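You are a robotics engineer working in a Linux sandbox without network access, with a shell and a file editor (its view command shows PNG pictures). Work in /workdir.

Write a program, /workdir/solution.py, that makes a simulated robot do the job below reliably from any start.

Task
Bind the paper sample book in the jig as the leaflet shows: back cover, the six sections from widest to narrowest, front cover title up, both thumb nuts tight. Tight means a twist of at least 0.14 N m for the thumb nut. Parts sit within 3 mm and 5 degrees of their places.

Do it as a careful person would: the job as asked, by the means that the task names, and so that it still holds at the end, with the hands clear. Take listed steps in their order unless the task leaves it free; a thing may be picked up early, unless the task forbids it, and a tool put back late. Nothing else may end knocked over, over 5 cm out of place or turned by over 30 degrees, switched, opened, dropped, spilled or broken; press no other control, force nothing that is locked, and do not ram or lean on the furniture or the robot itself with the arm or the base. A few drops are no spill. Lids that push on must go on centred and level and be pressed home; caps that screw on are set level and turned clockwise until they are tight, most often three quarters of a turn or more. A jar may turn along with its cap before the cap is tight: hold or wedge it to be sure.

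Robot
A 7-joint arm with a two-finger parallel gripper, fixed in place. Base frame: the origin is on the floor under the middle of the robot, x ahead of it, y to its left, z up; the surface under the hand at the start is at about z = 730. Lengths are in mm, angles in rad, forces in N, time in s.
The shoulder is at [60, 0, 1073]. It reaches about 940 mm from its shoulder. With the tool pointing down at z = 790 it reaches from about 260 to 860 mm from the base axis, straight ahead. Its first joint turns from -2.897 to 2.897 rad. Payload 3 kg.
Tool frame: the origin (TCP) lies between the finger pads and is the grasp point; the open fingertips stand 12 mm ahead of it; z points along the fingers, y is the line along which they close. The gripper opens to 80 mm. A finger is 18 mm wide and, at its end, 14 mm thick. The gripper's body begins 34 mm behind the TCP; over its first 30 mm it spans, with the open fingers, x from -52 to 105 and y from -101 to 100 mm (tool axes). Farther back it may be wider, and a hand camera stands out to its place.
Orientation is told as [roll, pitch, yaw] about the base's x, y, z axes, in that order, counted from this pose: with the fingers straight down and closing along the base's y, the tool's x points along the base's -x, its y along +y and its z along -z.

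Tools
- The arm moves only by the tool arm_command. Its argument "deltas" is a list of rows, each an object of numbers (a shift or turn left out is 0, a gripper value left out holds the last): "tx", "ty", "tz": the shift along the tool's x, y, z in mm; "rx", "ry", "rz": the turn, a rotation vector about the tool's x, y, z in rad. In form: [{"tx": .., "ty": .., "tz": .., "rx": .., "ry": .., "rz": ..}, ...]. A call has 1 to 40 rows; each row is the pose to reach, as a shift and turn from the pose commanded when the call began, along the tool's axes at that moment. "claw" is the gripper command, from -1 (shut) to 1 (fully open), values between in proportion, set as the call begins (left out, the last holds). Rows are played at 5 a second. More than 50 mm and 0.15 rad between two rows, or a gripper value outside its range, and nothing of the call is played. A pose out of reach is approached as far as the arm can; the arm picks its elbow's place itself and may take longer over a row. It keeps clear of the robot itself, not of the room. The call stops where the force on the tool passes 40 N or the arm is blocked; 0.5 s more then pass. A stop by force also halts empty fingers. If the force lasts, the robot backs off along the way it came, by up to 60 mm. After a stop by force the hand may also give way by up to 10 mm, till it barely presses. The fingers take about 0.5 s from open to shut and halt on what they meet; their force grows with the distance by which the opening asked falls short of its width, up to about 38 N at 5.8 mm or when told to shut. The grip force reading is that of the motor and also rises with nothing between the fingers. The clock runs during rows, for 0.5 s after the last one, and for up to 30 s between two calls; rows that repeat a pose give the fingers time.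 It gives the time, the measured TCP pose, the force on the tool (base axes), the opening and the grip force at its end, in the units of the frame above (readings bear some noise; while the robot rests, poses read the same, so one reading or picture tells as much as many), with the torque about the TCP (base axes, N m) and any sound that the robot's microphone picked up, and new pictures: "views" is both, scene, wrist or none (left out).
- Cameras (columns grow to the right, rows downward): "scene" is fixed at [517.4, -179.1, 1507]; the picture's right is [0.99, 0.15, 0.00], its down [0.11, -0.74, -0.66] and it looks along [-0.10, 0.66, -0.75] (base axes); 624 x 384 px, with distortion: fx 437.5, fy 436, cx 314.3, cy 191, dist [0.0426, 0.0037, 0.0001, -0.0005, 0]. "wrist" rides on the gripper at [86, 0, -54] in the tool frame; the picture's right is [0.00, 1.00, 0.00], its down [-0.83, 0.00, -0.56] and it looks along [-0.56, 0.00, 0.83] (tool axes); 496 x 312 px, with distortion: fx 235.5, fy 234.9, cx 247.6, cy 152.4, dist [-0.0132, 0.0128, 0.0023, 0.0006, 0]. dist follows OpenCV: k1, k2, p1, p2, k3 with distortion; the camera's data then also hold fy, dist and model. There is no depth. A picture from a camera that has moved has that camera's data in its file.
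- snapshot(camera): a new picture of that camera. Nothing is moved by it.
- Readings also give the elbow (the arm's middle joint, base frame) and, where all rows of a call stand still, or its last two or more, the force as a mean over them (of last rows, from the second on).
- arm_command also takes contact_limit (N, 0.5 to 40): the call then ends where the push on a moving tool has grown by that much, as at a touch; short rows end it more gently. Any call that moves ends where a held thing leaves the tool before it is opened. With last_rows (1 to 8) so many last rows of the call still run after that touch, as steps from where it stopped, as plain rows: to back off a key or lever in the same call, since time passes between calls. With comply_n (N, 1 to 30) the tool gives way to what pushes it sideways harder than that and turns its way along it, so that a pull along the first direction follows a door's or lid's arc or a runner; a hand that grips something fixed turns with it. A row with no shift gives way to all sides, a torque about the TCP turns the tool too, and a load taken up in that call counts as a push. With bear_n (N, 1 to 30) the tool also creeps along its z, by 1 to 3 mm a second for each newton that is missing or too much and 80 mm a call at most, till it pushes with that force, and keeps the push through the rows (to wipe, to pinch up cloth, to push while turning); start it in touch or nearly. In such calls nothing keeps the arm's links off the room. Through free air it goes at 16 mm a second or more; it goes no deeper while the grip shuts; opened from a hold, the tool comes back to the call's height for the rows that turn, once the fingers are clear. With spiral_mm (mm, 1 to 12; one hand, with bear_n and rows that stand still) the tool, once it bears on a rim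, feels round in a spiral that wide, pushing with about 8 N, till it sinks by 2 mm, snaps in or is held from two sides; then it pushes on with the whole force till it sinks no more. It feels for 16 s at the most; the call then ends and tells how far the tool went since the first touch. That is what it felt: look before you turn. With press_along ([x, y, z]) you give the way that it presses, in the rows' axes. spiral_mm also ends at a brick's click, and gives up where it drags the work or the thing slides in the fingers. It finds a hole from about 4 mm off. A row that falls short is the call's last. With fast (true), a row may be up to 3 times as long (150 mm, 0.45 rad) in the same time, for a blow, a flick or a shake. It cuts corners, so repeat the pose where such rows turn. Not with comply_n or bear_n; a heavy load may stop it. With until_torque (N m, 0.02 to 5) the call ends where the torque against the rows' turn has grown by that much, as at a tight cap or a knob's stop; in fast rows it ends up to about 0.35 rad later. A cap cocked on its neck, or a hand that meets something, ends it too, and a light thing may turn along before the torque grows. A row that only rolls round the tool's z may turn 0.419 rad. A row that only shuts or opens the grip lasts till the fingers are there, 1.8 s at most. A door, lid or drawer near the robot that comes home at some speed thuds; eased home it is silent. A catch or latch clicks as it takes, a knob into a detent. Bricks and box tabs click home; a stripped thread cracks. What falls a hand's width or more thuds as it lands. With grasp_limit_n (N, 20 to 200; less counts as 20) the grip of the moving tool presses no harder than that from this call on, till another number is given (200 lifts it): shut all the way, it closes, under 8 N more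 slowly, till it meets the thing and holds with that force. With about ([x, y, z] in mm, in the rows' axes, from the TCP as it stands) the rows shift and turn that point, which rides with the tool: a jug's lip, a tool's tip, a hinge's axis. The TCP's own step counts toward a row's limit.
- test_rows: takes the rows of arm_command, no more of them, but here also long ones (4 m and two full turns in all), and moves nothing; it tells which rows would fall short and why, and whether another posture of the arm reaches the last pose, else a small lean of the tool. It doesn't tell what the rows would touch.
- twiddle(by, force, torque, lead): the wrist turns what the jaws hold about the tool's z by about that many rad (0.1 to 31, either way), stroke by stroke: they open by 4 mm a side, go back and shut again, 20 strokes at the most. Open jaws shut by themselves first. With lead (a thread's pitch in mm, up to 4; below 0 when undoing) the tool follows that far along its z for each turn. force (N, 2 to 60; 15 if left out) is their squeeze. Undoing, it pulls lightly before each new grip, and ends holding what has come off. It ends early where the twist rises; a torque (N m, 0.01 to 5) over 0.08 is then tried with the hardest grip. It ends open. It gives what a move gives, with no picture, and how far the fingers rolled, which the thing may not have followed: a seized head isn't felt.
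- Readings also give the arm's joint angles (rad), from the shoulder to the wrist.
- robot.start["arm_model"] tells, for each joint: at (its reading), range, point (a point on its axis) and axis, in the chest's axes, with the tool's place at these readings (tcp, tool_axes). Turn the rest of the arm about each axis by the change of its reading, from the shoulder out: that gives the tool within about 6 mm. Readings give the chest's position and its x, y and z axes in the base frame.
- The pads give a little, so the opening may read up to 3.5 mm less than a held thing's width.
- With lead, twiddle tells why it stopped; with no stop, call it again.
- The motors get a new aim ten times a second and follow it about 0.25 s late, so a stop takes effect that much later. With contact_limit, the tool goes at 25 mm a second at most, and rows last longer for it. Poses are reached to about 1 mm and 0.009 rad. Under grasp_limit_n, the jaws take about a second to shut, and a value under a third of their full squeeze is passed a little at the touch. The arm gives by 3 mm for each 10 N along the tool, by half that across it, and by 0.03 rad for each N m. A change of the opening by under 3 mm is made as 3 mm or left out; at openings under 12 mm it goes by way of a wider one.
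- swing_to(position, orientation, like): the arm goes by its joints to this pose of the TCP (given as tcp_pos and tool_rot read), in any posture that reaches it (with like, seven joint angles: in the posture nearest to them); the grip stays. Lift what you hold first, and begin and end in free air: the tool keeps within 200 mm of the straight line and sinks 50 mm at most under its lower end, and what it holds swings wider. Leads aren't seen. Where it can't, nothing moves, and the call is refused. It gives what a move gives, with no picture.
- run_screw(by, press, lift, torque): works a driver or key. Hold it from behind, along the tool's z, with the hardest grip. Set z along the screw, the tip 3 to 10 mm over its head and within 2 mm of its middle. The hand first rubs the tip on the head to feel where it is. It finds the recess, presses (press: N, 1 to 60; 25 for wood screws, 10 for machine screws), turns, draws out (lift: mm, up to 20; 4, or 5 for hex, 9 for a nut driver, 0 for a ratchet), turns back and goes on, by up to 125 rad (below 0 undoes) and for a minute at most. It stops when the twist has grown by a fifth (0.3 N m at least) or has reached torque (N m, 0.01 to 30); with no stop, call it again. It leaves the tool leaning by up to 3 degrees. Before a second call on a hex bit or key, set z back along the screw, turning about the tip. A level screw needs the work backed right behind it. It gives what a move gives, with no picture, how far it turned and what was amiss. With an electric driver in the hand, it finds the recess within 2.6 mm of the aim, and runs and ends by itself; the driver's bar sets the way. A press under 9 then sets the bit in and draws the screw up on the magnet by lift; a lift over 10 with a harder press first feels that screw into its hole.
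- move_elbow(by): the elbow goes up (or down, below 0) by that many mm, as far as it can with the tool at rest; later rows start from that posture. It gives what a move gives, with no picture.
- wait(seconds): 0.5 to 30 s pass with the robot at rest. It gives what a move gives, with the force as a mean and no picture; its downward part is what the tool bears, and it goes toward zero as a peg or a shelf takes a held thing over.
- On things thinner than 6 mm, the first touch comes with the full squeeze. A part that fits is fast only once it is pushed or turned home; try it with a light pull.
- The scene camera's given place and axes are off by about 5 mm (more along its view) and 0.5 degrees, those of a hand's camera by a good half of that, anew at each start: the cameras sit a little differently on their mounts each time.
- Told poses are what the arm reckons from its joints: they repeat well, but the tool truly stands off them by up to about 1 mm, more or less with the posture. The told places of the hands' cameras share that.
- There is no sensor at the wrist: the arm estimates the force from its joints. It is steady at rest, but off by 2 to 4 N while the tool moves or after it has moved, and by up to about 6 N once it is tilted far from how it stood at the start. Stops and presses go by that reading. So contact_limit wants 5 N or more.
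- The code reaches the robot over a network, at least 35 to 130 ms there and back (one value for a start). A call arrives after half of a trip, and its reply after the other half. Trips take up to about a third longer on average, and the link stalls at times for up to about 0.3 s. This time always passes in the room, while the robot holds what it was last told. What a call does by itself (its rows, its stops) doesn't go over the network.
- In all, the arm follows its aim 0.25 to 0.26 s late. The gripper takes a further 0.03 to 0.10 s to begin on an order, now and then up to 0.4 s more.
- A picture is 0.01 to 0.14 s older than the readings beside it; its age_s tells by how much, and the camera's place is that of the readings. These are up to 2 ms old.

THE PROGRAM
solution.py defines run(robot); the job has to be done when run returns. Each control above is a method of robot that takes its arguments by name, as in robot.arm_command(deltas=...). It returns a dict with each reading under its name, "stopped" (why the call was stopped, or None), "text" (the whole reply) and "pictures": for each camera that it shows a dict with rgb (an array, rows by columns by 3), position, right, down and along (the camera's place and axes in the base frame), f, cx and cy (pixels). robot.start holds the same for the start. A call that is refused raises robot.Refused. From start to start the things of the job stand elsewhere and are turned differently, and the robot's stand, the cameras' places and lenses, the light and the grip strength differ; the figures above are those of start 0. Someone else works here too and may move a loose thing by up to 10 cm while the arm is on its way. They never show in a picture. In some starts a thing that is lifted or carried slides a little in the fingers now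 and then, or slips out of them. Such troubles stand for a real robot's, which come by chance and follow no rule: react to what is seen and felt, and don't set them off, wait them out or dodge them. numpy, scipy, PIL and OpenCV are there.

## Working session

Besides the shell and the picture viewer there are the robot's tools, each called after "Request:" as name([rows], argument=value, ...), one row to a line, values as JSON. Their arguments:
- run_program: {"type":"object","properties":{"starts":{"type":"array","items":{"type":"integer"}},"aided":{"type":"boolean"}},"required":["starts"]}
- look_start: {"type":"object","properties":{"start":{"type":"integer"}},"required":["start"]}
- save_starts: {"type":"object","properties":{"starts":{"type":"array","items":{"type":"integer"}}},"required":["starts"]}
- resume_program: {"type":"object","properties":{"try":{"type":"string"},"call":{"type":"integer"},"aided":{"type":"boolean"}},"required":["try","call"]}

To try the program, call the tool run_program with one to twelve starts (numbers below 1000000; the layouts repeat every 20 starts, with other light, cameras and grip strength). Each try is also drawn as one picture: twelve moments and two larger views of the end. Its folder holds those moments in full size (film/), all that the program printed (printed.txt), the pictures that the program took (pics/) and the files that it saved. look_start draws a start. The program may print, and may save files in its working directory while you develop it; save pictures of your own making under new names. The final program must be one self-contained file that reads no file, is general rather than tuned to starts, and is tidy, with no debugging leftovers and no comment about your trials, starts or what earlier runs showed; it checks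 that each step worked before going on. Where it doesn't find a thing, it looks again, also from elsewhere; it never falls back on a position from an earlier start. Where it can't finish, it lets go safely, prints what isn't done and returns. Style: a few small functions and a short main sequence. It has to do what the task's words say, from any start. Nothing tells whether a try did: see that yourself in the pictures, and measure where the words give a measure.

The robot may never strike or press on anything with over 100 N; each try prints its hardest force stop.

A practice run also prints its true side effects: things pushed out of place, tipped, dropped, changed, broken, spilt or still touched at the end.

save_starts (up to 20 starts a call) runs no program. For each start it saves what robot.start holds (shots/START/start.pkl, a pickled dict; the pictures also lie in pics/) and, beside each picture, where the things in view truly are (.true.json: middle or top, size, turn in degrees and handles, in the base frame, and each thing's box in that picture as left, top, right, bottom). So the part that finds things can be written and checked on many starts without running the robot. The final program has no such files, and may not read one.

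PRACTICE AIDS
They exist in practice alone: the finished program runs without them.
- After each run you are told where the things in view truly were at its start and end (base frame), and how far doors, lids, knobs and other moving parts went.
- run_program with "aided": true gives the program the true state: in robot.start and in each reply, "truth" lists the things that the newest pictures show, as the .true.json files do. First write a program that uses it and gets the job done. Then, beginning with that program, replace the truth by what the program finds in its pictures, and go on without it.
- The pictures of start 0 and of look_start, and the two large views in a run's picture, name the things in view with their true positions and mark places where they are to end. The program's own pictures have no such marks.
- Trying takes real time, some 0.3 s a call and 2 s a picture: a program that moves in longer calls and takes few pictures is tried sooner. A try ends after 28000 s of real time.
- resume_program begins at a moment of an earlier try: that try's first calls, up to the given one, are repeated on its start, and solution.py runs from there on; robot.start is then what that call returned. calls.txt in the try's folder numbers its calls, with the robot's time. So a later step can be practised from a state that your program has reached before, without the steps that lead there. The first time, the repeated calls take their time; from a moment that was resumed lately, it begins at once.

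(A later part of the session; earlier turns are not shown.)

```bash
cd /workdir/src; cat c_debug.py torque.py; cd ../runs; ls | tail -20; sed -n 1,200p 020_start120/trace.txt | tail -80 | cut -c1-260
```

```text
# ---- development hooks ----
import sys, pickle, time
_T0=time.time(); _TRUE={}
sys.path.insert(0,'/workdir/dev')
import dbg
from dbg import p6
np.set_printoptions(precision=2,suppress=True,linewidth=200)
_M=sys.modules.get(__name__)
_F=open('trace.txt','w'); _S={'n':0,'t':0,'arm':None,'pic':0}; _LOG=[]
def _tr(*a): print(f"[{_S['n']} {_S['t']:.0f}s {(time.time()-_T0)/60:.1f}m]",*a,file=_F,flush=True)
def _truth(items):
    _S['truth']=items
    for t in items:
        key=(tuple(t['centre']),t['yaw'],t['tilt']); olds=_TRUE.setdefault(t['name'],[])
        same=lambda o: norm(np.subtract(o[0],key[0]))<1.8 and abs(o[1]-key[1])<1.5 and abs(o[2]-key[2])<1.5
        if not any(same(o) for o in olds[-(3 if 'nut' in t['name'] else 1):]):
            if olds: _tr('    TRUE',t['name'],*key)
            olds.append(key)
class _R:
    def __init__(s,r): s.r=r; s.start=r.start; s.Refused=r.Refused
    def __getattr__(s,k):
        f=getattr(s.r,k)
        def g(**kw):
            r=f(**kw); _S['n']+=1; _S['t']=r.get('time',_S['t']) or _S['t']
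            if r.get('stopped'): _tr('STOP',k,r['stopped'][11:110].replace('the force on the tool changed by as much as was asked; the commanded pose now lies on the','touch')[:70],r.get('tcp_pos'),r.get('force'),r.get('gripper_width'))
            extra={a:b for a,b in r.items() if a not in ('stopped','text','time','tcp_pos','tool_rot','force','wrist_torque','gripper_width','grip_force','joint angles','elbow','chest position','chest axes','pictures','truth','taken','mean force','stops so far') and not a.startswith(('joints allow','stopped in','out of reach' if k=='move_elbow' else 'zz'))}
            if extra: _tr('EXTRA',k,extra)
            if 'spiral_mm' in kw or k=='twiddle': _tr('TEXT',' | '.join(l for l in r['text'].split('\n') if not l.startswith(('chest','elbow','joint','mean','wrist_t','time')))[:600])
            if k=='move_elbow': _tr('ELBOW',_S.get('j'),'->',r['joint angles'],r['elbow'])
            _S['j']=r.get('joint angles') or _S.get('j')
            if r.get('stopped') and 'as much as' not in r['stopped']: _tr('   joints',_S['j'])
            if k=='snapshot': _truth(r.get('truth') or [])
            return r
        return g
_look=Arm.look
def _look2(s):
    v=_look(s); v.picture['n']=_S['n']
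    pickle.dump((_S['n'],{**v.picture,'rgb':(v.picture['rgb']*s.tint).round().astype(np.uint8),'tint':s.tint,'truth':_S.get('truth')},s.hand,s.opening,s.mount,s.held and s.held.name,s.grip),open('views.pkl','ab')); return v
Arm.look=_look2
_fit=fit; _Q=[0]
def fit(part,guess,views,slack,mount_slack=None):
    w,s=_fit(part,guess,views,slack,mount_slack)
    if not _Q[0]:
        d=step_to(guess,w); _tr('  fit',part.name,p6(w),'d',np.r_[d[:3],np.degrees(d[3:])],s)
        pickle.dump(([v.picture.get('n') for v in views],part.name,guess,w,s,views[0].hidden),open('fits.pkl','ab'))
    return w,s
_rec=recognise
def recognise(view,part,middle,reach,levels,slacks=(LYING,)):
    _Q[0]+=1; sc,w=_rec(view,part,middle,reach,levels,slacks); _Q[0]-=1
    if w is not None or reach<150: _tr('  recognise',part.name,NUTS.index(part) if part in NUTS else '','tumbled' if len(slacks)>1 else '',len(view),f'{sc:.2f}',w is not None and p6(w))
    return sc,w
def _wrap(cls,name,show=lambda s,r:''):
    f=getattr(cls,name)
    def g(s,*a,**k):
        args=[x.name if isinstance(x,Part) else round(x,1) for x in a if isinstance(x,(Part,int,float))]
        if name not in ('lower','close_on'): _tr(name,*args)
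        try: r=f(s,*a,**k)
        except Setback as e: _tr('  !! in',name,e); raise
        if show(s,r): _tr('  ->',name,*args,show(s,r))
        return r
    setattr(cls,name,g)
_wrap(Arm,'lower',lambda s,r:f'left {r:.1f} z {s.hand[2,3]:.1f}'); _wrap(Arm,'close_on',lambda s,r:f'{s.opening} {p6(s.grip)}')
_wrap(Bench,'overview',lambda s,r:s.leaflet is not None and p6(s.leaflet))
_wrap(Bench,'find',lambda s,r:f'{NUTS.index(r[0]) if r[0] in NUTS else str()} {p6(r[1])}')
for _n in ('look_around','draw','take','pick','set_down'): _wrap(Bench,_n)
_pick=Bench.pick
def _pick2(s,p,w,g):
    if np.any(np.array(g)[[0,2]]): _tr('  grasp',np.array(g))
    return _pick(s,p,w,g)
Bench.pick=_pick2
_wrap(Bench,'way_out',lambda s,r:f'{r}')
_wrap(Book,'calibrate',lambda s,r:p6(s.arm.mount)); _wrap(Book,'holds',lambda s,r:f'{r} seat {p6(s.seat)}'); _wrap(Book,'align',lambda s,r:'grip '+p6(s.arm.grip))
_wrap(Arm,'feel_in',lambda s,r:p6(s.hand))
for _n in ('lay','fasten','let_go','retighten'): _wrap(Book,_n)
_wrap(Book,'sink',lambda s,r:f'{r}')
_run=run
def run(robot): import os; _tr(os.getcwd()); _truth(robot.start.get('truth') or []); _run(_R(robot))
def _curve(s,post):
    arm=s.arm; arm.held=None; R=arm.robot
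    def yaw():
        T=R.snapshot(camera='wrist').get('truth') or []
        return [(t['yaw'],t['centre'][2]) for t in T if 'nut' in t['name'] and norm(post[:2,3]-t['centre'][:2])<12]+[t['yaw'] for t in T if 'jig' in t['name']]
    def torque(n): return np.mean([R.wait(seconds=0.5)['wrist_torque'][2] for _ in range(n)])
    _tr('CURVE start',yaw())
    for _ in range(3):
        st=arm.read(R.twiddle(by=12,force=30,torque=TORQUE,lead=1),1)
        lowest=grasp_pose(NUT,up(post,BOOK_HEIGHT))[2,3]
        arm.settle(pose(*post[:2,3],max(arm.hand[2,3],lowest),heading(arm.hand)),0.7)
        _tr('CURVE twiddled',st,yaw())
    arm.settle(pose(*post[:2,3],lowest+0.5,polar(post)[1]+np.pi/4+1.6),0.7)
    r=R.arm_command(deltas=[{}]*3,claw=-1.0,grasp_limit_n=200); _tr('CURVE grip',r['gripper_width'],r['grip_force'],yaw(),round(torque(8),3))
    r=R.arm_command(deltas=[{'rz':0.14*i,'tz':0.02*i} for i in range(1,11)]); _tr('CURVE',r['tool_rot'][2],yaw(),round(torque(8),3))
    for i in range(20):
        r=R.arm_command(deltas=[{'rz':0.035},{'rz':0.07}]); _tr('CURVE',r['tool_rot'][2],yaw(),round(torque(6),3),r['stopped'],r.get('sound'),r.get('sounds'))
    arm.read(r,1); arm.open(32); _tr('CURVE open',yaw(),round(torque(8),3))
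    return True
Book.tighten=_curve
def _run(robot):
    arm=Arm(robot); book=Book(arm,Bench(arm)); book.prepare(); book.add(BACK)
    for _ in range(4):
        if book.attempt(book.start_nut,-40): break
018_start101
018_start108
018_start113
018_start114
018_start115
018_start116
018_start117
018_start118
018_start119
018_start120
018_start121
018_start127
019_start115
019_start119
019_start120
019_start127
020_start115
020_start119
020_start120
020_start127
[120 151s 6.0m]   fit jig [332.63 457.77 744.22 r0.01 p0.00 y-57.52] d [-0.01 -0.09  0.22  0.01  0.   -0.04] [0.98]
[120 151s 6.0m]   -> align jig grip [-0.51 0.05 -11.99 r-0.11 p-0.26 y-179.81]
[120 151s 6.0m] sink 744.0
[121 154s 6.1m] STOP arm_command row 10: the force on the tool passed its limit at 40 N (the readings a [332.1, 457.7, 756.5] [0.5, 1.7, 0.5] 57.2
[121 154s 6.1m]    joints [0.819, 0.569, 0.18, 2.238, -0.278, 0.346, -0.902]
[122 155s 6.2m]   -> lower 7.5 left 0.6 z 756.5
[124 156s 6.2m]     TRUE back cover (332.0, 457.0, 771.0) -57.0 0
[124 156s 6.2m]   fit back cover [332.37 457.50 744.34 r0.09 p0.19 y-57.55] d [-0.14  0.11 -0.17 -0.08  0.16 -0.07] [0.74 0.87]
[124 156s 6.2m]   -> sink 744.0 True
[125 158s 6.3m] holds back cover
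[133 164s 6.6m]   fit jig [332.57 457.73 744.07 r0.00 p-0.01 y-57.52] d [-0.   -0.07  0.07  0.   -0.01  0.01] [0.95]
[133 164s 6.6m]   fit back cover [332.34 457.23 743.83 r-0.01 p0.01 y-57.47] d [ 0.3  -0.46 -0.17 -0.01  0.01  0.05] [0.83 0.91]
[133 164s 6.6m]   fit back cover [332.36 457.21 743.92 r0.00 p-0.00 y-57.47] d [ 0.32 -0.46 -0.08  0.   -0.    0.05] [0.82 0.9 ]
[133 164s 6.6m]   -> holds back cover True seat [0.32 -0.46 0.00 r0.00 p0.00 y0.05]
[133 164s 6.6m] take thumb nut
[133 164s 6.6m] find thumb nut
[139 171s 6.8m]   recognise thumb nut 0  2 0.99 [269.34 592.95 739.60 r0.00 p0.00 y0.01]
[139 171s 6.8m]   -> find thumb nut 0 [269.34 592.95 739.60 r0.00 p0.00 y0.01]
[139 171s 6.8m] pick thumb nut
[144 178s 7.1m]   fit thumb nut [269.52 593.30 739.59 r0.00 p0.00 y-19.45] d [ 0.06  0.39 -0.   -0.    0.    0.  ] [0.68 1.  ]
[146 182s 7.2m]   -> lower 16 2 left 0.2 z 754.9
[147 184s 7.2m]   -> close_on thumb nut 19.2 [0.07 0.00 -15.41 r0.12 p-0.17 y-179.87]
[149 187s 7.4m] align posts
[151 188s 7.5m]     TRUE thumb nut (328.0, 503.0, 818.0) -83.0 0
[151 188s 7.5m]   fit thumb nut [327.71 502.82 811.99 r0.12 p-0.06 y-56.97] d [-0.64  0.01 -0.    0.   -0.   -0.  ] [0.69 1.  ]
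[151 188s 7.5m]   fit posts [327.28 501.97 744.01 r0.00 p-0.00 y-57.47] d [-0.47 -0.21  0.01  0.   -0.    0.  ] [1.]
[155 191s 7.6m]     TRUE thumb nut (327.0, 502.0, 806.0) -83.0 0
[155 191s 7.6m]   fit thumb nut [327.41 501.28 799.99 r0.12 p-0.23 y-57.43] d [ 1.01 -0.17 -0.01  0.   -0.18  0.  ] [0.71 1.  ]
[155 191s 7.6m]   fit posts [327.46 501.81 743.99 r0.00 p0.00 y-57.47] d [ 0.23  0.06 -0.01  0.    0.    0.  ] [0.75]
[160 195s 7.8m]   fit thumb nut [327.81 502.37 799.48 r0.12 p-0.27 y-57.49] d [-0.39  0.12 -0.   -0.01 -0.04  0.  ] [0.62 1.  ]
[160 195s 7.8m]   fit posts [327.48 501.70 744.00 r0.00 p0.00 y-57.47] d [ 0.1  -0.05 -0.    0.    0.    0.  ] [0.75]
[163 197s 7.9m]   fit thumb nut [327.22 501.85 799.48 r-0.06 p0.14 y-57.49] d [-0.39  0.15 -0.   -0.01  0.01  0.  ] [0.67 1.  ]
[163 197s 7.9m]   fit posts [327.41 501.93 744.01 r-0.00 p-0.00 y-57.47] d [-0.23  0.07  0.01 -0.   -0.   -0.  ] [0.75]
[163 197s 7.9m]   -> align posts grip [0.47 -0.11 -15.42 r0.11 p-0.38 y-179.87]
[164 202s 8.2m] STOP arm_command row 20: touch r [327.7, 501.7, 809.4] [0.3, 0.8, 0.3] 19.2
[165 204s 8.3m] STOP arm_command row 8: touch ro [327.8, 501.7, 809.4] [0.2, 0.6, 0.1] 19.2
[165 204s 8.3m]   -> lower 9.5 0.5 left 4.0 z 809.4
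[166 204s 8.3m]     TRUE thumb nut (328.0, 502.0, 800.0) -84.0 0
[166 204s 8.3m]     TRUE thumb nut (489.0, 341.0, 745.0) -39.0 0
[166 204s 8.3m] CURVE start [(-84.0, 800.0), 123.0]
[167 243s 10.3m] EXTRA twiddle {'fingers rolled': 12.008, 'strokes': 5}
[167 243s 10.3m] TEXT tcp_pos: [326.3, 501.6, 807.8] | tool_rot: [-0.003, 0.011, -0.452] | force: [1.0, 2.0, 0.4] | gripper_width: 30.4 | grip_force: 0.1 | stops so far: 1, the hardest at 40 N | fingers rolled: 12.008 | strokes: 5
[169 244s 10.3m]     TRUE thumb nut (328.0, 502.0, 798.0) -59.0 0
[169 244s 10.3m] CURVE twiddled None [(-59.0, 798.0), 123.0]
[170 291s 12.7m] EXTRA twiddle {'fingers rolled': 12.008, 'strokes': 5}
[170 291s 12.7m] TEXT tcp_pos: [328.1, 500.7, 806.2] | tool_rot: [0.0, 0.002, 0.101] | force: [0.4, 1.2, -0.4] | gripper_width: 29.6 | grip_force: 0.1 | stops so far: 1, the hardest at 40 N | fingers rolled: 12.008 | strokes: 5
[172 292s 12.8m]     TRUE thumb nut (328.0, 501.0, 796.0) -29.0 0
[172 292s 12.8m] CURVE twiddled None [(-29.0, 796.0), 123.0]
[173 340s 15.3m] EXTRA twiddle {'fingers rolled': 12.008, 'strokes': 5}
[173 340s 15.3m] TEXT tcp_pos: [327.9, 501.7, 805.8] | tool_rot: [0.002, 0.005, 0.656] | force: [1.0, 0.9, -0.4] | gripper_width: 29.6 | grip_force: 0.1 | stops so far: 1, the hardest at 40 N | fingers rolled: 12.008 | strokes: 5
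[175 341s 15.3m]     TRUE thumb nut (328.0, 502.0, 794.0) 2.0 0
[175 341s 15.3m]     TRUE thumb nut (489.0, 341.0, 745.0) -39.0 0
[175 341s 15.3m] CURVE twiddled None [(2.0, 794.0), 123.0]
[186 356s 15.9m] CURVE grip 18.8 42.3 [(2.0, 795.0), 123.0] 0.1
[188 358s 16.2m]     TRUE thumb nut (328.0, 502.0, 794.0) -77.0 0
[196 367s 16.6m] CURVE 2.072 [(-77.0, 794.0), 123.0] 0.062
[198 368s 16.7m]     TRUE thumb nut (328.0, 502.0, 795.0) -81.0 0
[204 375s 17.0m] CURVE 2.007 [(-81.0, 795.0), 123.0] 0.06 None None None
[212 383s 17.4m] CURVE 1.93 [(-81.0, 794.0), 123.0] -0.097 None None None
[220 390s 17.9m] CURVE 1.86 [(-81.0, 794.0), 123.0] -0.197 None None None
[228 398s 18.4m] CURVE 1.791 [(-80.0, 794.0), 123.0] -0.133 None None None
[236 405s 18.8m] CURVE 1.726 [(-82.0, 794.0), 123.0] -0.112 None None None
[238 406s 18.9m]     TRUE thumb nut (328.0, 502.0, 795.0) -84.0 0
[238 406s 18.9m]     TRUE thumb nut (489.0, 341.0, 745.0) -39.0 0
[244 413s 19.3m] CURVE 1.656 [(-84.0, 795.0), 123.0] 0.072 None None None
[252 420s 19.7m] CURVE 1.595 [(-84.0, 795.0), 123.0] 0.188 None None None
[260 428s 20.1m] CURVE 1.522 [(-84.0, 795.0), 123.0] 0.237 None None None
[268 435s 20.5m] CURVE 1.45 [(-84.0, 795.0), 123.0] 0.067 None None None
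[276 443s 20.9m] CURVE 1.374 [(-84.0, 795.0), 123.0] -0.042 None None None
[284 451s 21.3m] CURVE 1.301 [(-84.0, 794.0), 123.0] 0.057 None None None
[292 458s 21.8m] CURVE 1.232 [(-84.0, 794.0), 123.0] -0.13 None None None
[300 466s 22.2m] CURVE 1.157 [(-84.0, 794.0), 123.0] -0.287 None None None
[308 473s 22.7m] CURVE 1.094 [(-84.0, 794.0), 123.0] 0.048 None None None
[316 481s 23.3m] CURVE 1.03 [(-84.0, 794.0), 123.0] 0.132 None None None
[324 489s 23.8m] CURVE 0.96 [(-84.0, 794.0), 123.0] 0.19 None None None
[332 496s 24.3m] CURVE 0.89 [(-84.0, 794.0), 123.0] 0.375 None None None
[340 504s 24.7m] CURVE 0.819 [(-84.0, 794.0), 123.0] 0.43 None None None
[348 511s 25.1m] CURVE 0.747 [(-84.0, 794.0), 123.0] 0.197 None None None
[356 519s 25.5m] CURVE 0.672 [(-84.0, 794.0), 123.0] 0.13 None None None
[366 529s 25.8m] CURVE open [(-84.0, 794.0), 123.0] 0.008
```

```bash
cd /workdir/runs/020_start120; ls; grep -n -A1 -E "^ *(119|120|121|122)\b" calls.txt | cut -c1-600 | head -20; sed -n 1,200p trace.txt | grep -n -B25 "STOP arm_command row 10" | cut -c1-220; cat printed.txt | tail
```

```text
calls.txt
film
film.png
fits.pkl
pics
printed.txt
solution.py
trace.txt
views.pkl
119:119 151.1 s wait
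120:120 151.2 s snapshot
121:121 154.3 s arm_command
122:122 155.1 s arm_command
123-123 156.1 s wait
31-[90 113s 4.4m] ELBOW [0.545, -0.709, 0.569, 2.885, 0.571, 0.695, -0.403] -> [0.848, -0.639, 0.222, 2.909, 0.22, 0.613, -0.155] [-35.1, -81.0, 1375.0]
32-[96 119s 4.7m]   -> overview 0.1 [460.41 671.52 730.00 r0.00 p0.00 y-47.10]
33-[96 119s 4.7m]   -> calibrate [0.26 -0.56 -1.90 r-0.12 p0.20 y-0.03]
34-[96 119s 4.7m] lay back cover
35-[96 119s 4.7m] take back cover
36-[96 119s 4.7m] find back cover
37-[102 127s 5.0m]   recognise back cover   2 0.86 [133.73 593.35 748.99 r-0.07 p0.05 y-45.14]
38-[102 127s 5.0m]   -> find back cover  [133.73 593.35 748.99 r-0.07 p0.05 y-45.14]
39-[102 127s 5.0m]   recognise yellow section   2 0.93 [194.26 653.60 748.98 r0.00 p0.01 y-45.14]
40-[102 127s 5.0m]   recognise red section   2 0.99 [246.77 705.62 749.17 r-0.02 p0.02 y-45.10]
41-[102 127s 5.0m]   recognise thumb nut 0  2 0.94 [269.66 593.12 739.20 r-0.00 p0.00 y-0.02]
42-[102 127s 5.0m] pick back cover
43-[107 136s 5.3m]   fit back cover [133.66 593.51 748.93 r-0.03 p0.00 y-45.14] d [-0.17  0.07 -0.06  0.04 -0.05 -0.01] [0.87 0.82]
44-[109 139s 5.4m]   -> lower 16 2 left 0.5 z 760.8
45-[110 141s 5.5m]   -> close_on back cover 57.2 [-0.52 0.00 -11.97 r-0.03 p-0.28 y-179.79]
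46-[112 143s 5.6m] ELBOW [0.955, 0.578, 0.494, 2.019, -0.436, 0.646, -0.614] -> [1.105, 0.541, 0.342, 2.028, -0.295, 0.616, -0.705] [139.0, 217.0, 1304.1]
47-[114 147s 5.7m] align jig
48-[116 148s 5.8m]     TRUE back cover (333.0, 457.0, 790.0) -57.0 0
49-[116 148s 5.8m]   fit back cover [332.78 457.29 763.31 r-0.20 p-0.04 y-57.48] d [ 0.02  0.02  0.28 -0.17  0.02 -0.02] [0.96 0.88]
50-[116 148s 5.8m]   fit jig [332.71 457.81 744.05 r-0.00 p-0.00 y-57.48] d [ 0.05  0.02  0.05 -0.   -0.    0.02] [0.98]
51-[120 151s 6.0m]     TRUE back cover (333.0, 457.0, 778.0) -57.0 0
52-[120 151s 6.0m]   fit back cover [332.59 457.37 751.41 r-0.22 p-0.03 y-57.48] d [-0.03 -0.07 -0.3   0.09  0.01 -0.  ] [0.9  0.81]
53-[120 151s 6.0m]   fit jig [332.63 457.77 744.22 r0.01 p0.00 y-57.52] d [-0.01 -0.09  0.22  0.01  0.   -0.04] [0.98]
54-[120 151s 6.0m]   -> align jig grip [-0.51 0.05 -11.99 r-0.11 p-0.26 y-179.81]
55-[120 151s 6.0m] sink 744.0
56:[121 154s 6.1m] STOP arm_command row 10: the force on the tool passed its limit at 40 N (the readings a [332.1, 457.7, 756.5] [0.5, 1.7, 0.5] 57.2
Setback: the views of the jig don't agree
```

```bash
cd /workdir/runs; grep -l "passed its limit" */trace.txt | head -50; grep -h "passed its limit" */trace.txt | cut -c1-200 | tail -30
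```

```text
010_start7/trace.txt
013_start20/trace.txt
013_start26/trace.txt
013_start28/trace.txt
013_start33/trace.txt
016_start57/trace.txt
020_start120/trace.txt
[32 51s] STOP arm_command stopped in row 5: the force on the tool passed its limit at 41 N (the readings are from after the stop); the c [247.2, 615.1, 768.1] [-2.8, -0.6, 5.9] 50.0
[32 51s] EXTRA arm_command {'stops so far': '1, the hardest at 41 N', 'stopped in row 5': 'the force on the tool passed its limit at 41 N (the readings are from after the stop); the commanded pose is 
[56 73s 3.3m] STOP arm_command stopped in row 1: the force on the tool passed its limit at 40 N (the readings are from after the stop); the c [401.8, 505.7, 756.8] [-1.4, -0.1, -1.1] 66.4
[54 66s 3.1m] STOP arm_command stopped in row 2: the force on the tool passed its limit at 40 N (the readings are from after the stop); the c [570.0, 104.8, 756.6] [-2.0, -1.3, 4.3] 57.5
[54 66s 3.1m] TEXT tcp_pos: [570.0, 104.8, 756.6] | tool_rot: [-0.002, -0.002, 0.623] | force: [-2.0, -1.3, 4.3] | gripper_width: 57.5 | grip_force: 20.8 | the tool went since the first touch: [-0.2, 
[102 150s 7.6m] STOP arm_command stopped in row 2: the force on the tool passed its limit at 40 N (the readings are from after the stop); the c [451.0, 543.6, 756.4] [0.7, -0.4, 1.5] 57.4
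[102 150s 7.6m] TEXT tcp_pos: [451.0, 543.6, 756.4] | tool_rot: [0.0, -0.003, 2.396] | force: [0.7, -0.4, 1.5] | gripper_width: 57.4 | grip_force: 23.5 | the tool went since the first touch: [-1.8, 0.
[75 111s 5.1m] STOP arm_command stopped in row 2: the force on the tool passed its limit at 40 N (the readings are from after the stop); the c [373.8, 543.0, 756.5] [0.4, -1.0, -0.4] 57.1
[75 111s 5.1m] TEXT tcp_pos: [373.8, 543.0, 756.5] | tool_rot: [0.002, -0.01, -2.435] | force: [0.4, -1.0, -0.4] | gripper_width: 57.1 | grip_force: 22.8 | the tool went since the first touch: [-0.4, 
[610 939s 50.9m] STOP arm_command row 2: the force on the tool passed its limit at 40 N (the readings ar [518.3, 237.8, 814.6] [-1.0, -1.5, 3.8] 18.7
[696 1183s 64.9m] STOP arm_command row 2: the force on the tool passed its limit at 48 N (the readings ar [521.3, 239.0, 813.2] [-1.8, 0.6, -0.8] 19.0
[768 1355s 76.8m] STOP arm_command row 2: the force on the tool passed its limit at 40 N (the readings ar [514.5, 235.9, 813.9] [-2.7, -1.1, 3.1] 18.7
[835 1493s 86.5m] STOP arm_command row 2: the force on the tool passed its limit at 40 N (the readings ar [517.3, 238.1, 813.6] [-3.3, -1.2, 3.3] 19.0
[879 1618s 94.9m] STOP arm_command row 2: the force on the tool passed its limit at 40 N (the readings ar [517.5, 237.6, 813.3] [-4.9, -1.8, 6.3] 19.0
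[121 154s 6.1m] STOP arm_command row 10: the force on the tool passed its limit at 40 N (the readings a [332.1, 457.7, 756.5] [0.5, 1.7, 0.5] 57.2
```

```bash
cd /workdir/runs; for s in 115 119 127; do echo == $s; grep -E "CURVE|TEXT" 020_start$s/trace.txt | cut -c1-250 | sed 's/None None None//' ; done
```

```text
== 115
[122 151s 6.8m] CURVE start [(-27.0, 800.0), -164.0]
[123 190s 8.8m] TEXT tcp_pos: [341.4, 561.6, 807.8] | tool_rot: [0.002, 0.017, 0.056] | force: [0.8, -1.3, 1.3] | gripper_width: 29.4 | grip_force: 0.0 | fingers rolled: 12.008 | strokes: 5
[125 191s 8.9m] CURVE twiddled None [(3.0, 798.0), -164.0]
[126 238s 11.2m] TEXT tcp_pos: [342.8, 561.3, 805.9] | tool_rot: [0.003, 0.007, 0.616] | force: [0.3, -1.1, 0.0] | gripper_width: 29.4 | grip_force: 0.0 | fingers rolled: 12.008 | strokes: 5
[128 239s 11.2m] CURVE twiddled None [(35.0, 796.0), -164.0]
[129 287s 13.6m] TEXT tcp_pos: [342.7, 562.0, 803.8] | tool_rot: [-0.002, 0.01, 1.173] | force: [0.9, 0.1, 0.5] | gripper_width: 29.4 | grip_force: 0.1 | fingers rolled: 12.008 | strokes: 6
[131 288s 13.6m] CURVE twiddled None [(67.0, 794.0), -164.0]
[142 302s 14.3m] CURVE grip 18.9 36.6 [(67.0, 795.0), -164.0] 0.021
[152 312s 15.1m] CURVE 2.095 [(-14.0, 794.0), -164.0] -0.015
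[160 320s 15.6m] CURVE 2.028 [(-18.0, 794.0), -164.0] 0.082 
[168 327s 15.9m] CURVE 1.957 [(-22.0, 795.0), -164.0] 0.095 
[176 334s 16.3m] CURVE 1.885 [(-26.0, 795.0), -164.0] 0.11 
[184 341s 16.7m] CURVE 1.819 [(-27.0, 795.0), -164.0] 0.132 
[192 349s 17.1m] CURVE 1.747 [(-27.0, 795.0), -164.0] 0.105 
[200 356s 17.5m] CURVE 1.672 [(-27.0, 795.0), -164.0] 0.135 
[208 363s 17.9m] CURVE 1.604 [(-27.0, 795.0), -164.0] -0.077 
[216 371s 18.3m] CURVE 1.534 [(-27.0, 794.0), -164.0] -0.043 
[224 378s 18.8m] CURVE 1.464 [(-27.0, 795.0), -164.0] -0.022 
[232 385s 19.2m] CURVE 1.398 [(-27.0, 795.0), -164.0] 0.153 
[240 392s 19.6m] CURVE 1.335 [(-27.0, 795.0), -164.0] 0.337 
[248 399s 20.0m] CURVE 1.262 [(-27.0, 795.0), -164.0] 0.33 
[256 407s 20.4m] CURVE 1.189 [(-27.0, 795.0), -164.0] 0.135 
[264 414s 20.8m] CURVE 1.117 [(-27.0, 794.0), -164.0] 0.295 
[272 421s 21.2m] CURVE 1.044 [(-27.0, 794.0), -164.0] 0.138 
[280 428s 21.5m] CURVE 0.975 [(-27.0, 794.0), -164.0] 0.042 
[288 436s 21.9m] CURVE 0.902 [(-27.0, 794.0), -164.0] 0.11 
[296 443s 22.4m] CURVE 0.834 [(-27.0, 795.0), -164.0] 0.127 
[304 450s 22.9m] CURVE 0.768 [(-27.0, 795.0), -164.0] 0.153 
[312 457s 23.3m] CURVE 0.705 [(-27.0, 795.0), -164.0] 0.4 
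[322 467s 23.6m] CURVE open [(-27.0, 794.0), -164.0] 0.04
== 119
[120 150s 6.4m] CURVE start [(-155.0, 800.0), -121.0]
[121 189s 8.2m] TEXT tcp_pos: [417.7, 560.9, 807.2] | tool_rot: [0.012, 0.006, 0.014] | force: [0.2, 0.9, 0.9] | gripper_width: 31.3 | grip_force: 0.1 | fingers rolled: 12.008 | strokes: 5
[123 189s 8.2m] CURVE twiddled None [(-121.0, 798.0), -121.0]
[124 235s 10.2m] TEXT tcp_pos: [418.7, 561.2, 806.9] | tool_rot: [-0.007, 0.007, 0.576] | force: [0.0, 0.9, -0.2] | gripper_width: 30.9 | grip_force: 0.0 | fingers rolled: 12.008 | strokes: 5
[126 236s 10.3m] CURVE twiddled None [(-86.0, 796.0), -121.0]
[127 284s 12.4m] TEXT tcp_pos: [419.1, 560.9, 805.3] | tool_rot: [-0.005, -0.004, 1.129] | force: [-0.1, 2.1, -0.1] | gripper_width: 30.6 | grip_force: 0.1 | fingers rolled: 12.008 | strokes: 6
[129 284s 12.5m] CURVE twiddled None [(-44.0, 795.0), -121.0]
[140 299s 13.2m] CURVE grip 19.0 22.8 [(-44.0, 795.0), -121.0] 0.01
[150 310s 13.9m] CURVE 1.986 [(-124.0, 794.0), -121.0] -0.024
[158 317s 14.3m] CURVE 1.916 [(-128.0, 794.0), -121.0] -0.06 
[166 325s 14.7m] CURVE 1.852 [(-132.0, 794.0), -121.0] 0.023 
[174 332s 15.2m] CURVE 1.78 [(-136.0, 794.0), -121.0] -0.018 
[182 339s 15.6m] CURVE 1.709 [(-140.0, 794.0), -121.0] 0.15 
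[190 347s 15.9m] CURVE 1.642 [(-143.0, 794.0), -121.0] 0.15 
[198 354s 16.4m] CURVE 1.571 [(-143.0, 794.0), -121.0] 0.133 
[206 362s 16.8m] CURVE 1.496 [(-143.0, 794.0), -121.0] 0.082 
[214 369s 17.1m] CURVE 1.428 [(-143.0, 794.0), -121.0] -0.265 
[222 377s 17.5m] CURVE 1.354 [(-143.0, 794.0), -121.0] -0.07 
[230 384s 18.0m] CURVE 1.29 [(-143.0, 794.0), -121.0] -0.017 
[238 392s 18.4m] CURVE 1.222 [(-145.0, 794.0), -121.0] 0.067 
[246 399s 18.9m] CURVE 1.154 [(-149.0, 794.0), -121.0] 0.16 
[254 406s 19.3m] CURVE 1.079 [(-152.0, 794.0), -121.0] 0.173 
[262 414s 19.8m] CURVE 1.014 [(-156.0, 794.0), -121.0] 0.165 
[270 421s 20.2m] CURVE 0.943 [(-156.0, 794.0), -121.0] 0.228 
[278 429s 20.6m] CURVE 0.867 [(-156.0, 794.0), -121.0] -0.002 
[286 436s 21.1m] CURVE 0.801 [(-156.0, 794.0), -121.0] 0.212 
[294 444s 21.5m] CURVE 0.732 [(-156.0, 794.0), -121.0] -0.162 
[302 451s 21.9m] CURVE 0.66 [(-156.0, 794.0), -121.0] -0.028 
[310 458s 22.3m] CURVE 0.59 [(-156.0, 794.0), -121.0] -0.04 
[320 468s 22.6m] CURVE open [(-156.0, 794.0), -121.0] -0.042
== 127
[121 152s 6.7m] CURVE start [(-55.0, 800.0), -45.0]
[122 192s 8.7m] TEXT tcp_pos: [480.3, 579.9, 806.0] | tool_rot: [-0.005, 0.01, -1.024] | force: [-1.1, 1.1, -0.3] | gripper_width: 29.6 | grip_force: 0.1 | fingers rolled: 12.008 | strokes: 5
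[124 192s 8.8m] CURVE twiddled None [(-23.0, 798.0), -45.0]
[125 240s 11.2m] TEXT tcp_pos: [480.6, 580.0, 805.5] | tool_rot: [0.002, 0.014, -0.466] | force: [0.6, 0.4, 0.3] | gripper_width: 29.6 | grip_force: 0.1 | fingers rolled: 12.008 | strokes: 5
[127 241s 11.2m] CURVE twiddled None [(10.0, 796.0), -45.0]
[128 288s 13.5m] TEXT tcp_pos: [480.9, 579.6, 803.5] | tool_rot: [0.009, 0.009, 0.092] | force: [-0.1, 2.5, 0.3] | gripper_width: 29.6 | grip_force: 0.1 | fingers rolled: 12.008 | strokes: 5
[131 289s 13.6m] CURVE twiddled None [(42.0, 795.0), -45.0]
[142 305s 14.4m] CURVE grip 18.6 33.9 [(42.0, 795.0), -45.0] -0.299
[152 317s 15.3m] CURVE 1.931 [(-36.0, 794.0), -45.0] -0.289
[160 325s 15.8m] CURVE 1.862 [(-39.0, 794.0), -45.0] -0.21 
[168 332s 16.2m] CURVE 1.798 [(-42.0, 794.0), -45.0] -0.273 
[176 340s 16.7m] CURVE 1.73 [(-46.0, 794.0), -45.0] -0.173 
[184 348s 17.2m] CURVE 1.658 [(-49.0, 795.0), -45.0] -0.11 
[192 355s 17.6m] CURVE 1.585 [(-53.0, 795.0), -45.0] -0.133 
[200 363s 18.1m] CURVE 1.522 [(-55.0, 795.0), -45.0] 0.008 
[208 371s 18.5m] CURVE 1.452 [(-55.0, 795.0), -45.0] 0.147 
[216 379s 19.0m] CURVE 1.377 [(-55.0, 795.0), -45.0] 0.122 
[224 386s 19.4m] CURVE 1.311 [(-55.0, 795.0), -45.0] 0.193 
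[232 394s 19.8m] CURVE 1.239 [(-55.0, 794.0), -45.0] 0.14 
[240 402s 20.2m] CURVE 1.166 [(-55.0, 794.0), -45.0] 0.005 
[248 409s 20.7m] CURVE 1.098 [(-55.0, 794.0), -45.0] -0.12 
[256 417s 21.1m] CURVE 1.023 [(-55.0, 794.0), -45.0] -0.18 
[264 425s 21.6m] CURVE 0.96 [(-55.0, 794.0), -45.0] -0.23 
[272 433s 22.0m] CURVE 0.89 [(-55.0, 794.0), -45.0] 0.097 
[280 440s 22.5m] CURVE 0.826 [(-55.0, 794.0), -45.0] 0.06 
[288 448s 23.0m] CURVE 0.754 [(-55.0, 794.0), -45.0] 0.087 
[296 456s 23.5m] CURVE 0.681 [(-55.0, 794.0), -45.0] -0.115 
[304 464s 24.0m] CURVE 0.609 [(-55.0, 794.0), -45.0] -0.302 
[312 471s 24.3m] CURVE 0.539 [(-55.0, 794.0), -45.0] -0.015 
[322 481s 24.6m] CURVE open [(-55.0, 794.0), -45.0] -0.135
```

```bash
cd /workdir/runs; for s in 115 119 120 127; do echo == $s; awk '/fasten/{f=1} f' 019_start$s/trace.txt | grep -E "TEXT|STOP twiddle|fasten|retighten|TRUE thumb|CHECK" | cut -c1-330 | sed -E 's/tool_rot[^|]*\|//; s/grip_force[^|]*\|//' | tail -42; done | cut -c1-260 | head -150
```

```text
== 115
[445 585s 44.6m] fasten -40.0
[463 610s 46.1m]     TRUE thumb nut (342.0, 562.0, 818.0) -89.0 0
[469 614s 46.5m]     TRUE thumb nut (342.0, 562.0, 807.0) -89.0 0
[475 618s 46.9m]     TRUE thumb nut (253.0, 642.0, 745.0) -59.0 0
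[478 663s 54.1m] TEXT tcp_pos: [341.9, 562.0, 806.2] |  force: [0.7, 0.0, 0.4] | gripper_width: 31.4 |  fingers rolled: 12.008 | strokes: 5
[480 711s 60.2m] TEXT tcp_pos: [341.5, 560.8, 803.3] |  force: [1.7, -0.7, -0.1] | gripper_width: 31.0 |  fingers rolled: 12.008 | strokes: 5
[482 760s 67.4m] TEXT tcp_pos: [342.9, 562.4, 800.7] |  force: [0.3, -1.0, 0.7] | gripper_width: 30.7 |  fingers rolled: 12.008 | strokes: 6
[484 802s 72.6m] STOP twiddle t the wrist rose to the torque asked for [342.7, 561.4, 802.2] [-0.2, 0.4, 1.2] 30.1
[484 802s 72.6m] TEXT tcp_pos: [342.7, 561.4, 802.2] |  force: [-0.2, 0.4, 1.2] | gripper_width: 30.1 |  fingers rolled: 3.037 | strokes: 6 | stopped: the twist at the wrist rose to the torque asked for
[490 808s 72.8m]     TRUE thumb nut (342.0, 561.0, 794.0) -107.0 0
[494 812s 72.9m] fasten 40.0
[515 840s 74.1m]     TRUE thumb nut (254.0, 644.0, 747.0) -63.0 21
[551 929s 77.8m]     TRUE thumb nut (256.0, 641.0, 745.0) -65.0 0
[573 955s 79.0m]     TRUE thumb nut (419.0, 584.0, 818.0) -31.0 0
[573 955s 79.0m]     TRUE thumb nut (342.0, 561.0, 794.0) -107.0 0
[578 958s 79.3m]     TRUE thumb nut (419.0, 584.0, 806.0) -31.0 0
[581 1004s 84.2m] TEXT tcp_pos: [418.9, 583.6, 807.2] |  force: [1.5, -0.7, 0.4] | gripper_width: 29.8 |  fingers rolled: 12.008 | strokes: 5
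[583 1051s 88.7m] TEXT tcp_pos: [419.2, 583.7, 805.2] |  force: [1.0, -0.2, 0.9] | gripper_width: 29.8 |  fingers rolled: 12.008 | strokes: 5
[585 1099s 93.2m] TEXT tcp_pos: [419.0, 583.8, 804.3] |  force: [1.7, -0.9, 2.0] | gripper_width: 29.8 |  fingers rolled: 12.008 | strokes: 6
[587 1133s 96.7m] STOP twiddle t the wrist rose to the torque asked for [419.7, 583.8, 803.2] [0.7, 0.1, 0.0] 30.4
[587 1133s 96.7m] TEXT tcp_pos: [419.7, 583.8, 803.2] |  force: [0.7, 0.1, 0.0] | gripper_width: 30.4 |  fingers rolled: 2.793 | strokes: 5 | stopped: the twist at the wrist rose to the torque asked for
[592 1140s 96.9m]     TRUE thumb nut (419.0, 583.0, 794.0) -55.0 0
[602 1147s 97.1m] CHECK before [(-164.0, [386.0, 553.0, 739.0]), (-55.0, [419.0, 583.0, 794.0]), (-107.0, [342.0, 561.0, 794.0])]
[630 1177s 101.2m] CHECK torque [0.0, 0.0, 0.09, 0.02, 0.04, -0.05, -0.05, 0.11, -0.06, 0.05, 0.15]
[636 1185s 101.5m]     TRUE thumb nut (342.0, 561.0, 794.0) -111.0 0
[639 1187s 101.6m] CHECK after [(-164.0, [386.0, 553.0, 739.0]), (-55.0, [419.0, 583.0, 794.0]), (-111.0, [342.0, 561.0, 794.0])]
[645 1191s 101.8m] CHECK before [(-164.0, [386.0, 553.0, 739.0]), (-55.0, [419.0, 583.0, 794.0]), (-111.0, [342.0, 561.0, 794.0])]
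[671 1219s 106.0m] CHECK torque [0.06, 0.02, -0.04, -0.05, -0.05, -0.03, -0.06, -0.14, -0.12, -0.19]
[680 1229s 106.4m] CHECK after [(-164.0, [386.0, 553.0, 739.0]), (-55.0, [419.0, 583.0, 794.0]), (-111.0, [342.0, 561.0, 794.0])]
== 119
[448 569s 45.3m] fasten -40.0
[466 591s 46.7m]     TRUE thumb nut (418.0, 562.0, 818.0) -42.0 0
[470 594s 46.9m]     TRUE thumb nut (418.0, 561.0, 806.0) -42.0 0
[474 597s 47.2m]     TRUE thumb nut (263.0, 644.0, 745.0) -142.0 0
[485 647s 54.6m] TEXT tcp_pos: [417.6, 561.1, 808.0] |  force: [-1.7, 0.9, 0.0] | gripper_width: 30.6 |  fingers rolled: 12.008 | strokes: 5
[488 694s 60.4m] TEXT tcp_pos: [419.5, 561.3, 806.9] |  force: [-0.3, 0.6, 1.3] | gripper_width: 29.6 |  fingers rolled: 12.008 | strokes: 5
[492 743s 66.4m] TEXT tcp_pos: [419.0, 561.1, 806.2] |  force: [-1.2, -0.1, 0.7] | gripper_width: 29.6 |  fingers rolled: 12.008 | strokes: 6
[494 769s 69.1m] STOP twiddle t the wrist rose to the torque asked for [418.5, 560.7, 806.1] [-0.8, 1.3, 1.2] 30.3
[494 769s 69.1m] TEXT tcp_pos: [418.5, 560.7, 806.1] |  force: [-0.8, 1.3, 1.2] | gripper_width: 30.3 |  fingers rolled: 2.775 | strokes: 4 | stopped: the twist at the wrist rose to the torque asked for
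[499 774s 69.2m]     TRUE thumb nut (419.0, 561.0, 794.0) -50.0 0
[502 777s 69.3m] fasten 40.0
[540 836s 71.8m]     TRUE thumb nut (377.0, 493.0, 819.0) -155.0 0
[543 838s 71.9m]     TRUE thumb nut (378.0, 492.0, 807.0) -155.0 0
[545 882s 76.2m] TEXT tcp_pos: [377.8, 492.5, 807.0] |  force: [-0.1, 1.1, 0.1] | gripper_width: 31.3 |  fingers rolled: 12.008 | strokes: 5
[548 930s 80.8m] TEXT tcp_pos: [377.5, 491.4, 805.3] |  force: [-0.3, 0.2, 1.3] | gripper_width: 30.6 |  fingers rolled: 12.008 | strokes: 5
[550 977s 85.5m] TEXT tcp_pos: [377.8, 492.3, 802.9] |  force: [-1.1, 1.2, 1.2] | gripper_width: 29.6 |  fingers rolled: 12.008 | strokes: 6
[552 1028s 90.4m] TEXT tcp_pos: [378.1, 492.0, 802.4] |  force: [-0.2, 0.8, 0.6] | gripper_width: 30.3 |  fingers rolled: 12.008 | strokes: 6
[554 1072s 94.9m] TEXT tcp_pos: [377.7, 492.0, 803.0] |  force: [-0.9, 1.1, 0.1] | gripper_width: 30.9 |  fingers rolled: 12.008 | strokes: 5
[556 1123s 98.9m] TEXT tcp_pos: [376.7, 492.9, 803.6] |  force: [-0.5, -0.3, 1.3] | gripper_width: 30.9 |  fingers rolled: 12.008 | strokes: 5
[562 1130s 99.1m]     TRUE thumb nut (377.0, 493.0, 794.0) -165.0 0
[562 1130s 99.1m]     TRUE thumb nut (418.0, 562.0, 794.0) -50.0 0
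[565 1132s 99.2m] retighten
[571 1191s 104.8m] TEXT tcp_pos: [377.1, 491.8, 802.1] |  force: [-0.7, 1.3, 1.2] | gripper_width: 30.9 |  fingers rolled: 12.008 | strokes: 6
[574 1246s 110.0m] TEXT tcp_pos: [377.4, 492.4, 802.3] |  force: [-0.7, 1.1, 0.6] | gripper_width: 30.9 |  fingers rolled: 12.008 | strokes: 7
[576 1300s 114.9m] TEXT tcp_pos: [377.2, 492.4, 802.1] |  force: [-0.6, 0.8, 1.4] | gripper_width: 30.6 |  fingers rolled: 12.008 | strokes: 5
[578 1352s 119.5m] TEXT tcp_pos: [376.8, 492.3, 802.5] |  force: [-1.0, 0.6, 1.1] | gripper_width: 29.9 |  fingers rolled: 12.008 | strokes: 5
[580 1406s 124.2m] TEXT tcp_pos: [376.7, 492.5, 802.6] |  force: [0.2, 0.6, 1.0] | gripper_width: 29.6 |  fingers rolled: 12.008 | strokes: 6
[582 1462s 129.6m] TEXT tcp_pos: [378.0, 492.2, 803.2] |  force: [-0.7, 0.6, -0.4] | gripper_width: 29.9 |  fingers rolled: 12.008 | strokes: 6
[588 1466s 129.8m]     TRUE thumb nut (377.0, 493.0, 794.0) -173.0 0
[591 1469s 129.9m] retighten
[596 1502s 132.8m] STOP twiddle t the wrist rose to the torque asked for [377.3, 492.9, 802.3] [-0.1, 1.3, 1.4] 31.3
[596 1502s 132.8m] TEXT tcp_pos: [377.3, 492.9, 802.3] |  force: [-0.1, 1.3, 1.4] | gripper_width: 31.3 |  fingers rolled: 3.578 | strokes: 4 | stopped: the twist at the wrist rose to the torque asked for
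[610 1514s 133.2m] CHECK before [(-121.0, [381.0, 537.0, 739.0]), (-174.0, [377.0, 493.0, 794.0]), (-50.0, [419.0, 561.0, 794.0])]
[620 1526s 134.0m] CHECK torque [0.02, 0.15]
[629 1534s 134.4m] CHECK after [(-121.0, [381.0, 537.0, 739.0]), (-174.0, [377.0, 493.0, 794.0]), (-50.0, [419.0, 561.0, 794.0])]
[635 1538s 134.5m] CHECK before [(-121.0, [381.0, 537.0, 739.0]), (-174.0, [377.0, 493.0, 794.0]), (-50.0, [419.0, 561.0, 794.0])]
[647 1551s 135.5m] CHECK torque [0.0, 0.1, 0.17]
[656 1559s 135.8m] CHECK after [(-121.0, [381.0, 537.0, 739.0]), (-174.0, [377.0, 493.0, 794.0]), (-50.0, [419.0, 561.0, 794.0])]
== 120
[441 581s 42.8m] fasten -40.0
[459 604s 44.4m]     TRUE thumb nut (393.0, 548.0, 818.0) -40.0 0
[464 608s 44.7m]     TRUE thumb nut (393.0, 547.0, 807.0) -40.0 0
[467 653s 52.1m] TEXT tcp_pos: [393.6, 547.1, 806.7] |  force: [0.7, 2.4, 0.9] | gripper_width: 31.2 |  fingers rolled: 12.008 | strokes: 5
[472 703s 58.5m] TEXT tcp_pos: [392.8, 547.7, 805.8] |  force: [-0.4, 0.6, 1.0] | gripper_width: 30.8 |  fingers rolled: 12.008 | strokes: 5
[474 751s 65.1m] TEXT tcp_pos: [393.7, 547.5, 804.7] |  force: [1.1, 2.4, 0.5] | gripper_width: 29.6 |  fingers rolled: 12.008 | strokes: 5
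[477 778s 68.1m] STOP twiddle t the wrist rose to the torque asked for [393.5, 547.6, 803.8] [1.6, 2.2, 1.5] 30.4
[477 778s 68.1m] TEXT tcp_pos: [393.5, 547.6, 803.8] |  force: [1.6, 2.2, 1.5] | gripper_width: 30.4 |  fingers rolled: 2.897 | strokes: 3 | stopped: the twist at the wrist rose to the torque asked for
[482 785s 68.3m]     TRUE thumb nut (269.0, 593.0, 745.0) -45.0 0
[482 785s 68.3m]     TRUE thumb nut (394.0, 548.0, 794.0) -55.0 0
[485 787s 68.4m] fasten 40.0
[504 811s 69.4m]     TRUE thumb nut (442.0, 485.0, 818.0) -78.0 0
[507 813s 69.5m]     TRUE thumb nut (443.0, 484.0, 806.0) -78.0 0
[516 863s 74.6m] TEXT tcp_pos: [443.3, 484.8, 806.8] |  force: [1.1, 2.8, 0.5] | gripper_width: 31.2 |  fingers rolled: 12.008 | strokes: 5
[518 912s 78.9m] TEXT tcp_pos: [442.9, 484.5, 806.1] |  force: [1.4, 2.3, -0.1] | gripper_width: 31.2 |  fingers rolled: 12.008 | strokes: 5
[520 959s 83.5m] TEXT tcp_pos: [443.1, 484.2, 805.7] |  force: [0.2, 1.0, -1.4] | gripper_width: 30.4 |  fingers rolled: 12.008 | strokes: 5
[522 985s 86.4m] STOP twiddle t the wrist rose to the torque asked for [443.0, 484.6, 805.3] [1.0, 1.5, -0.4] 30.4
[522 985s 86.4m] TEXT tcp_pos: [443.0, 484.6, 805.3] |  force: [1.0, 1.5, -0.4] | gripper_width: 30.4 |  fingers rolled: 3.037 | strokes: 3 | stopped: the twist at the wrist rose to the torque asked for
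[527 992s 86.7m]     TRUE thumb nut (443.0, 485.0, 794.0) -94.0 0
[527 992s 86.7m]     TRUE thumb nut (393.0, 547.0, 794.0) -55.0 0
[536 999s 87.0m] CHECK before [(128.0, [402.0, 504.0, 739.0]), (-94.0, [443.0, 485.0, 794.0]), (-55.0, [393.0, 547.0, 794.0])]
[548 1014s 88.6m] CHECK torque [0.07, 0.13, 0.22]
[557 1022s 88.9m] CHECK after [(128.0, [402.0, 504.0, 739.0]), (-95.0, [443.0, 484.0, 794.0]), (-55.0, [394.0, 548.0, 794.0])]
[563 1026s 89.1m] CHECK before [(128.0, [402.0, 504.0, 739.0]), (-95.0, [443.0, 484.0, 794.0]), (-55.0, [394.0, 548.0, 794.0])]
[597 1060s 94.2m] CHECK torque [0.0, -0.02, 0.09, 0.07, 0.08, 0.03, -0.1, 0.07, 0.13, 0.11, 0.13, 0.06, 0.12, 0.14]
[606 1068s 94.6m] CHECK after [(128.0, [402.0, 504.0, 739.0]), (-95.0, [443.0, 484.0, 794.0]), (-55.0, [394.0, 548.0, 794.0])]
== 127
[425 580s 43.3m] fasten -40.0
[443 602s 44.8m]     TRUE thumb nut (480.0, 580.0, 818.0) -43.0 0
[449 607s 45.2m]     TRUE thumb nut (480.0, 579.0, 806.0) -43.0 0
[452 653s 52.7m] TEXT tcp_pos: [480.5, 579.1, 806.4] |  force: [0.2, 1.2, -0.2] | gripper_width: 31.2 |  fingers rolled: 12.008 | strokes: 5
[454 700s 58.3m] TEXT tcp_pos: [482.0, 580.1, 805.2] |  force: [-0.3, 0.3, 0.5] | gripper_width: 30.8 |  fingers rolled: 12.008 | strokes: 5
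[456 747s 64.7m] TEXT tcp_pos: [480.9, 579.6, 802.1] |  force: [0.7, -0.2, 1.8] | gripper_width: 30.8 |  fingers rolled: 12.008 | strokes: 5
[458 781s 68.2m] STOP twiddle t the wrist rose to the torque asked for [480.3, 580.5, 802.8] [0.4, 1.0, -0.2] 30.4
[458 781s 68.2m] TEXT tcp_pos: [480.3, 580.5, 802.8] |  force: [0.4, 1.0, -0.2] | gripper_width: 30.4 |  fingers rolled: 1.868 | strokes: 4 | stopped: the twist at the wrist rose to the torque asked for
[463 785s 68.4m]     TRUE thumb nut (386.0, 643.0, 745.0) -37.0 0
[463 785s 68.4m]     TRUE thumb nut (481.0, 579.0, 794.0) -57.0 0
[466 788s 68.5m] fasten 40.0
[485 814s 69.5m]     TRUE thumb nut (538.0, 524.0, 817.0) -54.0 0
[491 818s 69.8m]     TRUE thumb nut (538.0, 523.0, 807.0) -54.0 0
[507 872s 75.4m] TEXT tcp_pos: [537.7, 524.0, 807.0] |  force: [-0.3, 2.5, -0.3] | gripper_width: 29.6 |  fingers rolled: 12.008 | strokes: 5
[509 920s 79.8m] TEXT tcp_pos: [537.3, 523.8, 805.3] |  force: [0.6, 2.0, -0.2] | gripper_width: 29.6 |  fingers rolled: 12.008 | strokes: 5
[511 966s 84.4m] TEXT tcp_pos: [537.3, 523.6, 803.2] |  force: [-0.3, 1.7, 0.3] | gripper_width: 29.6 |  fingers rolled: 12.008 | strokes: 5
[513 1000s 87.8m] STOP twiddle t the wrist rose to the torque asked for [537.4, 524.3, 803.3] [0.2, 0.5, -0.1] 30.4
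[513 1000s 87.8m] TEXT tcp_pos: [537.4, 524.3, 803.3] |  force: [0.2, 0.5, -0.1] | gripper_width: 30.4 |  fingers rolled: 2.339 | strokes: 4 | stopped: the twist at the wrist rose to the torque asked for
[518 1005s 88.0m]     TRUE thumb nut (537.0, 524.0, 794.0) -73.0 0
[518 1005s 88.0m]     TRUE thumb nut (480.0, 580.0, 794.0) -57.0 0
[528 1013s 88.3m] CHECK before [(-45.0, [495.0, 537.0, 739.0]), (-73.0, [537.0, 524.0, 794.0]), (-57.0, [480.0, 580.0, 794.0])]
[562 1048s 92.9m] CHECK torque [0.06, 0.02, -0.05, -0.01, 0.07, 0.05, 0.08, 0.08, 0.03, 0.04, 0.03, -0.02, -0.08, -0.02]
[571 1057s 93.3m] CHECK after [(-45.0, [495.0, 537.0, 739.0]), (-74.0, [537.0, 523.0, 794.0]), (-57.0, [480.0, 580.0, 794.0])]
[577 1063s 93.5m] CHECK before [(-45.0, [495.0, 537.0, 739.0]), (-74.0, [537.0, 523.0, 794.0]), (-57.0, [480.0, 580.0, 794.0])]
[585 1073s 94.3m] CHECK torque [0.16]
[594 1080s 94.6m] CHECK after [(-45.0, [495.0, 537.0, 739.0]), (-74.0, [537.0, 523.0, 794.0]), (-58.0, [481.0, 580.0, 794.0])]
```

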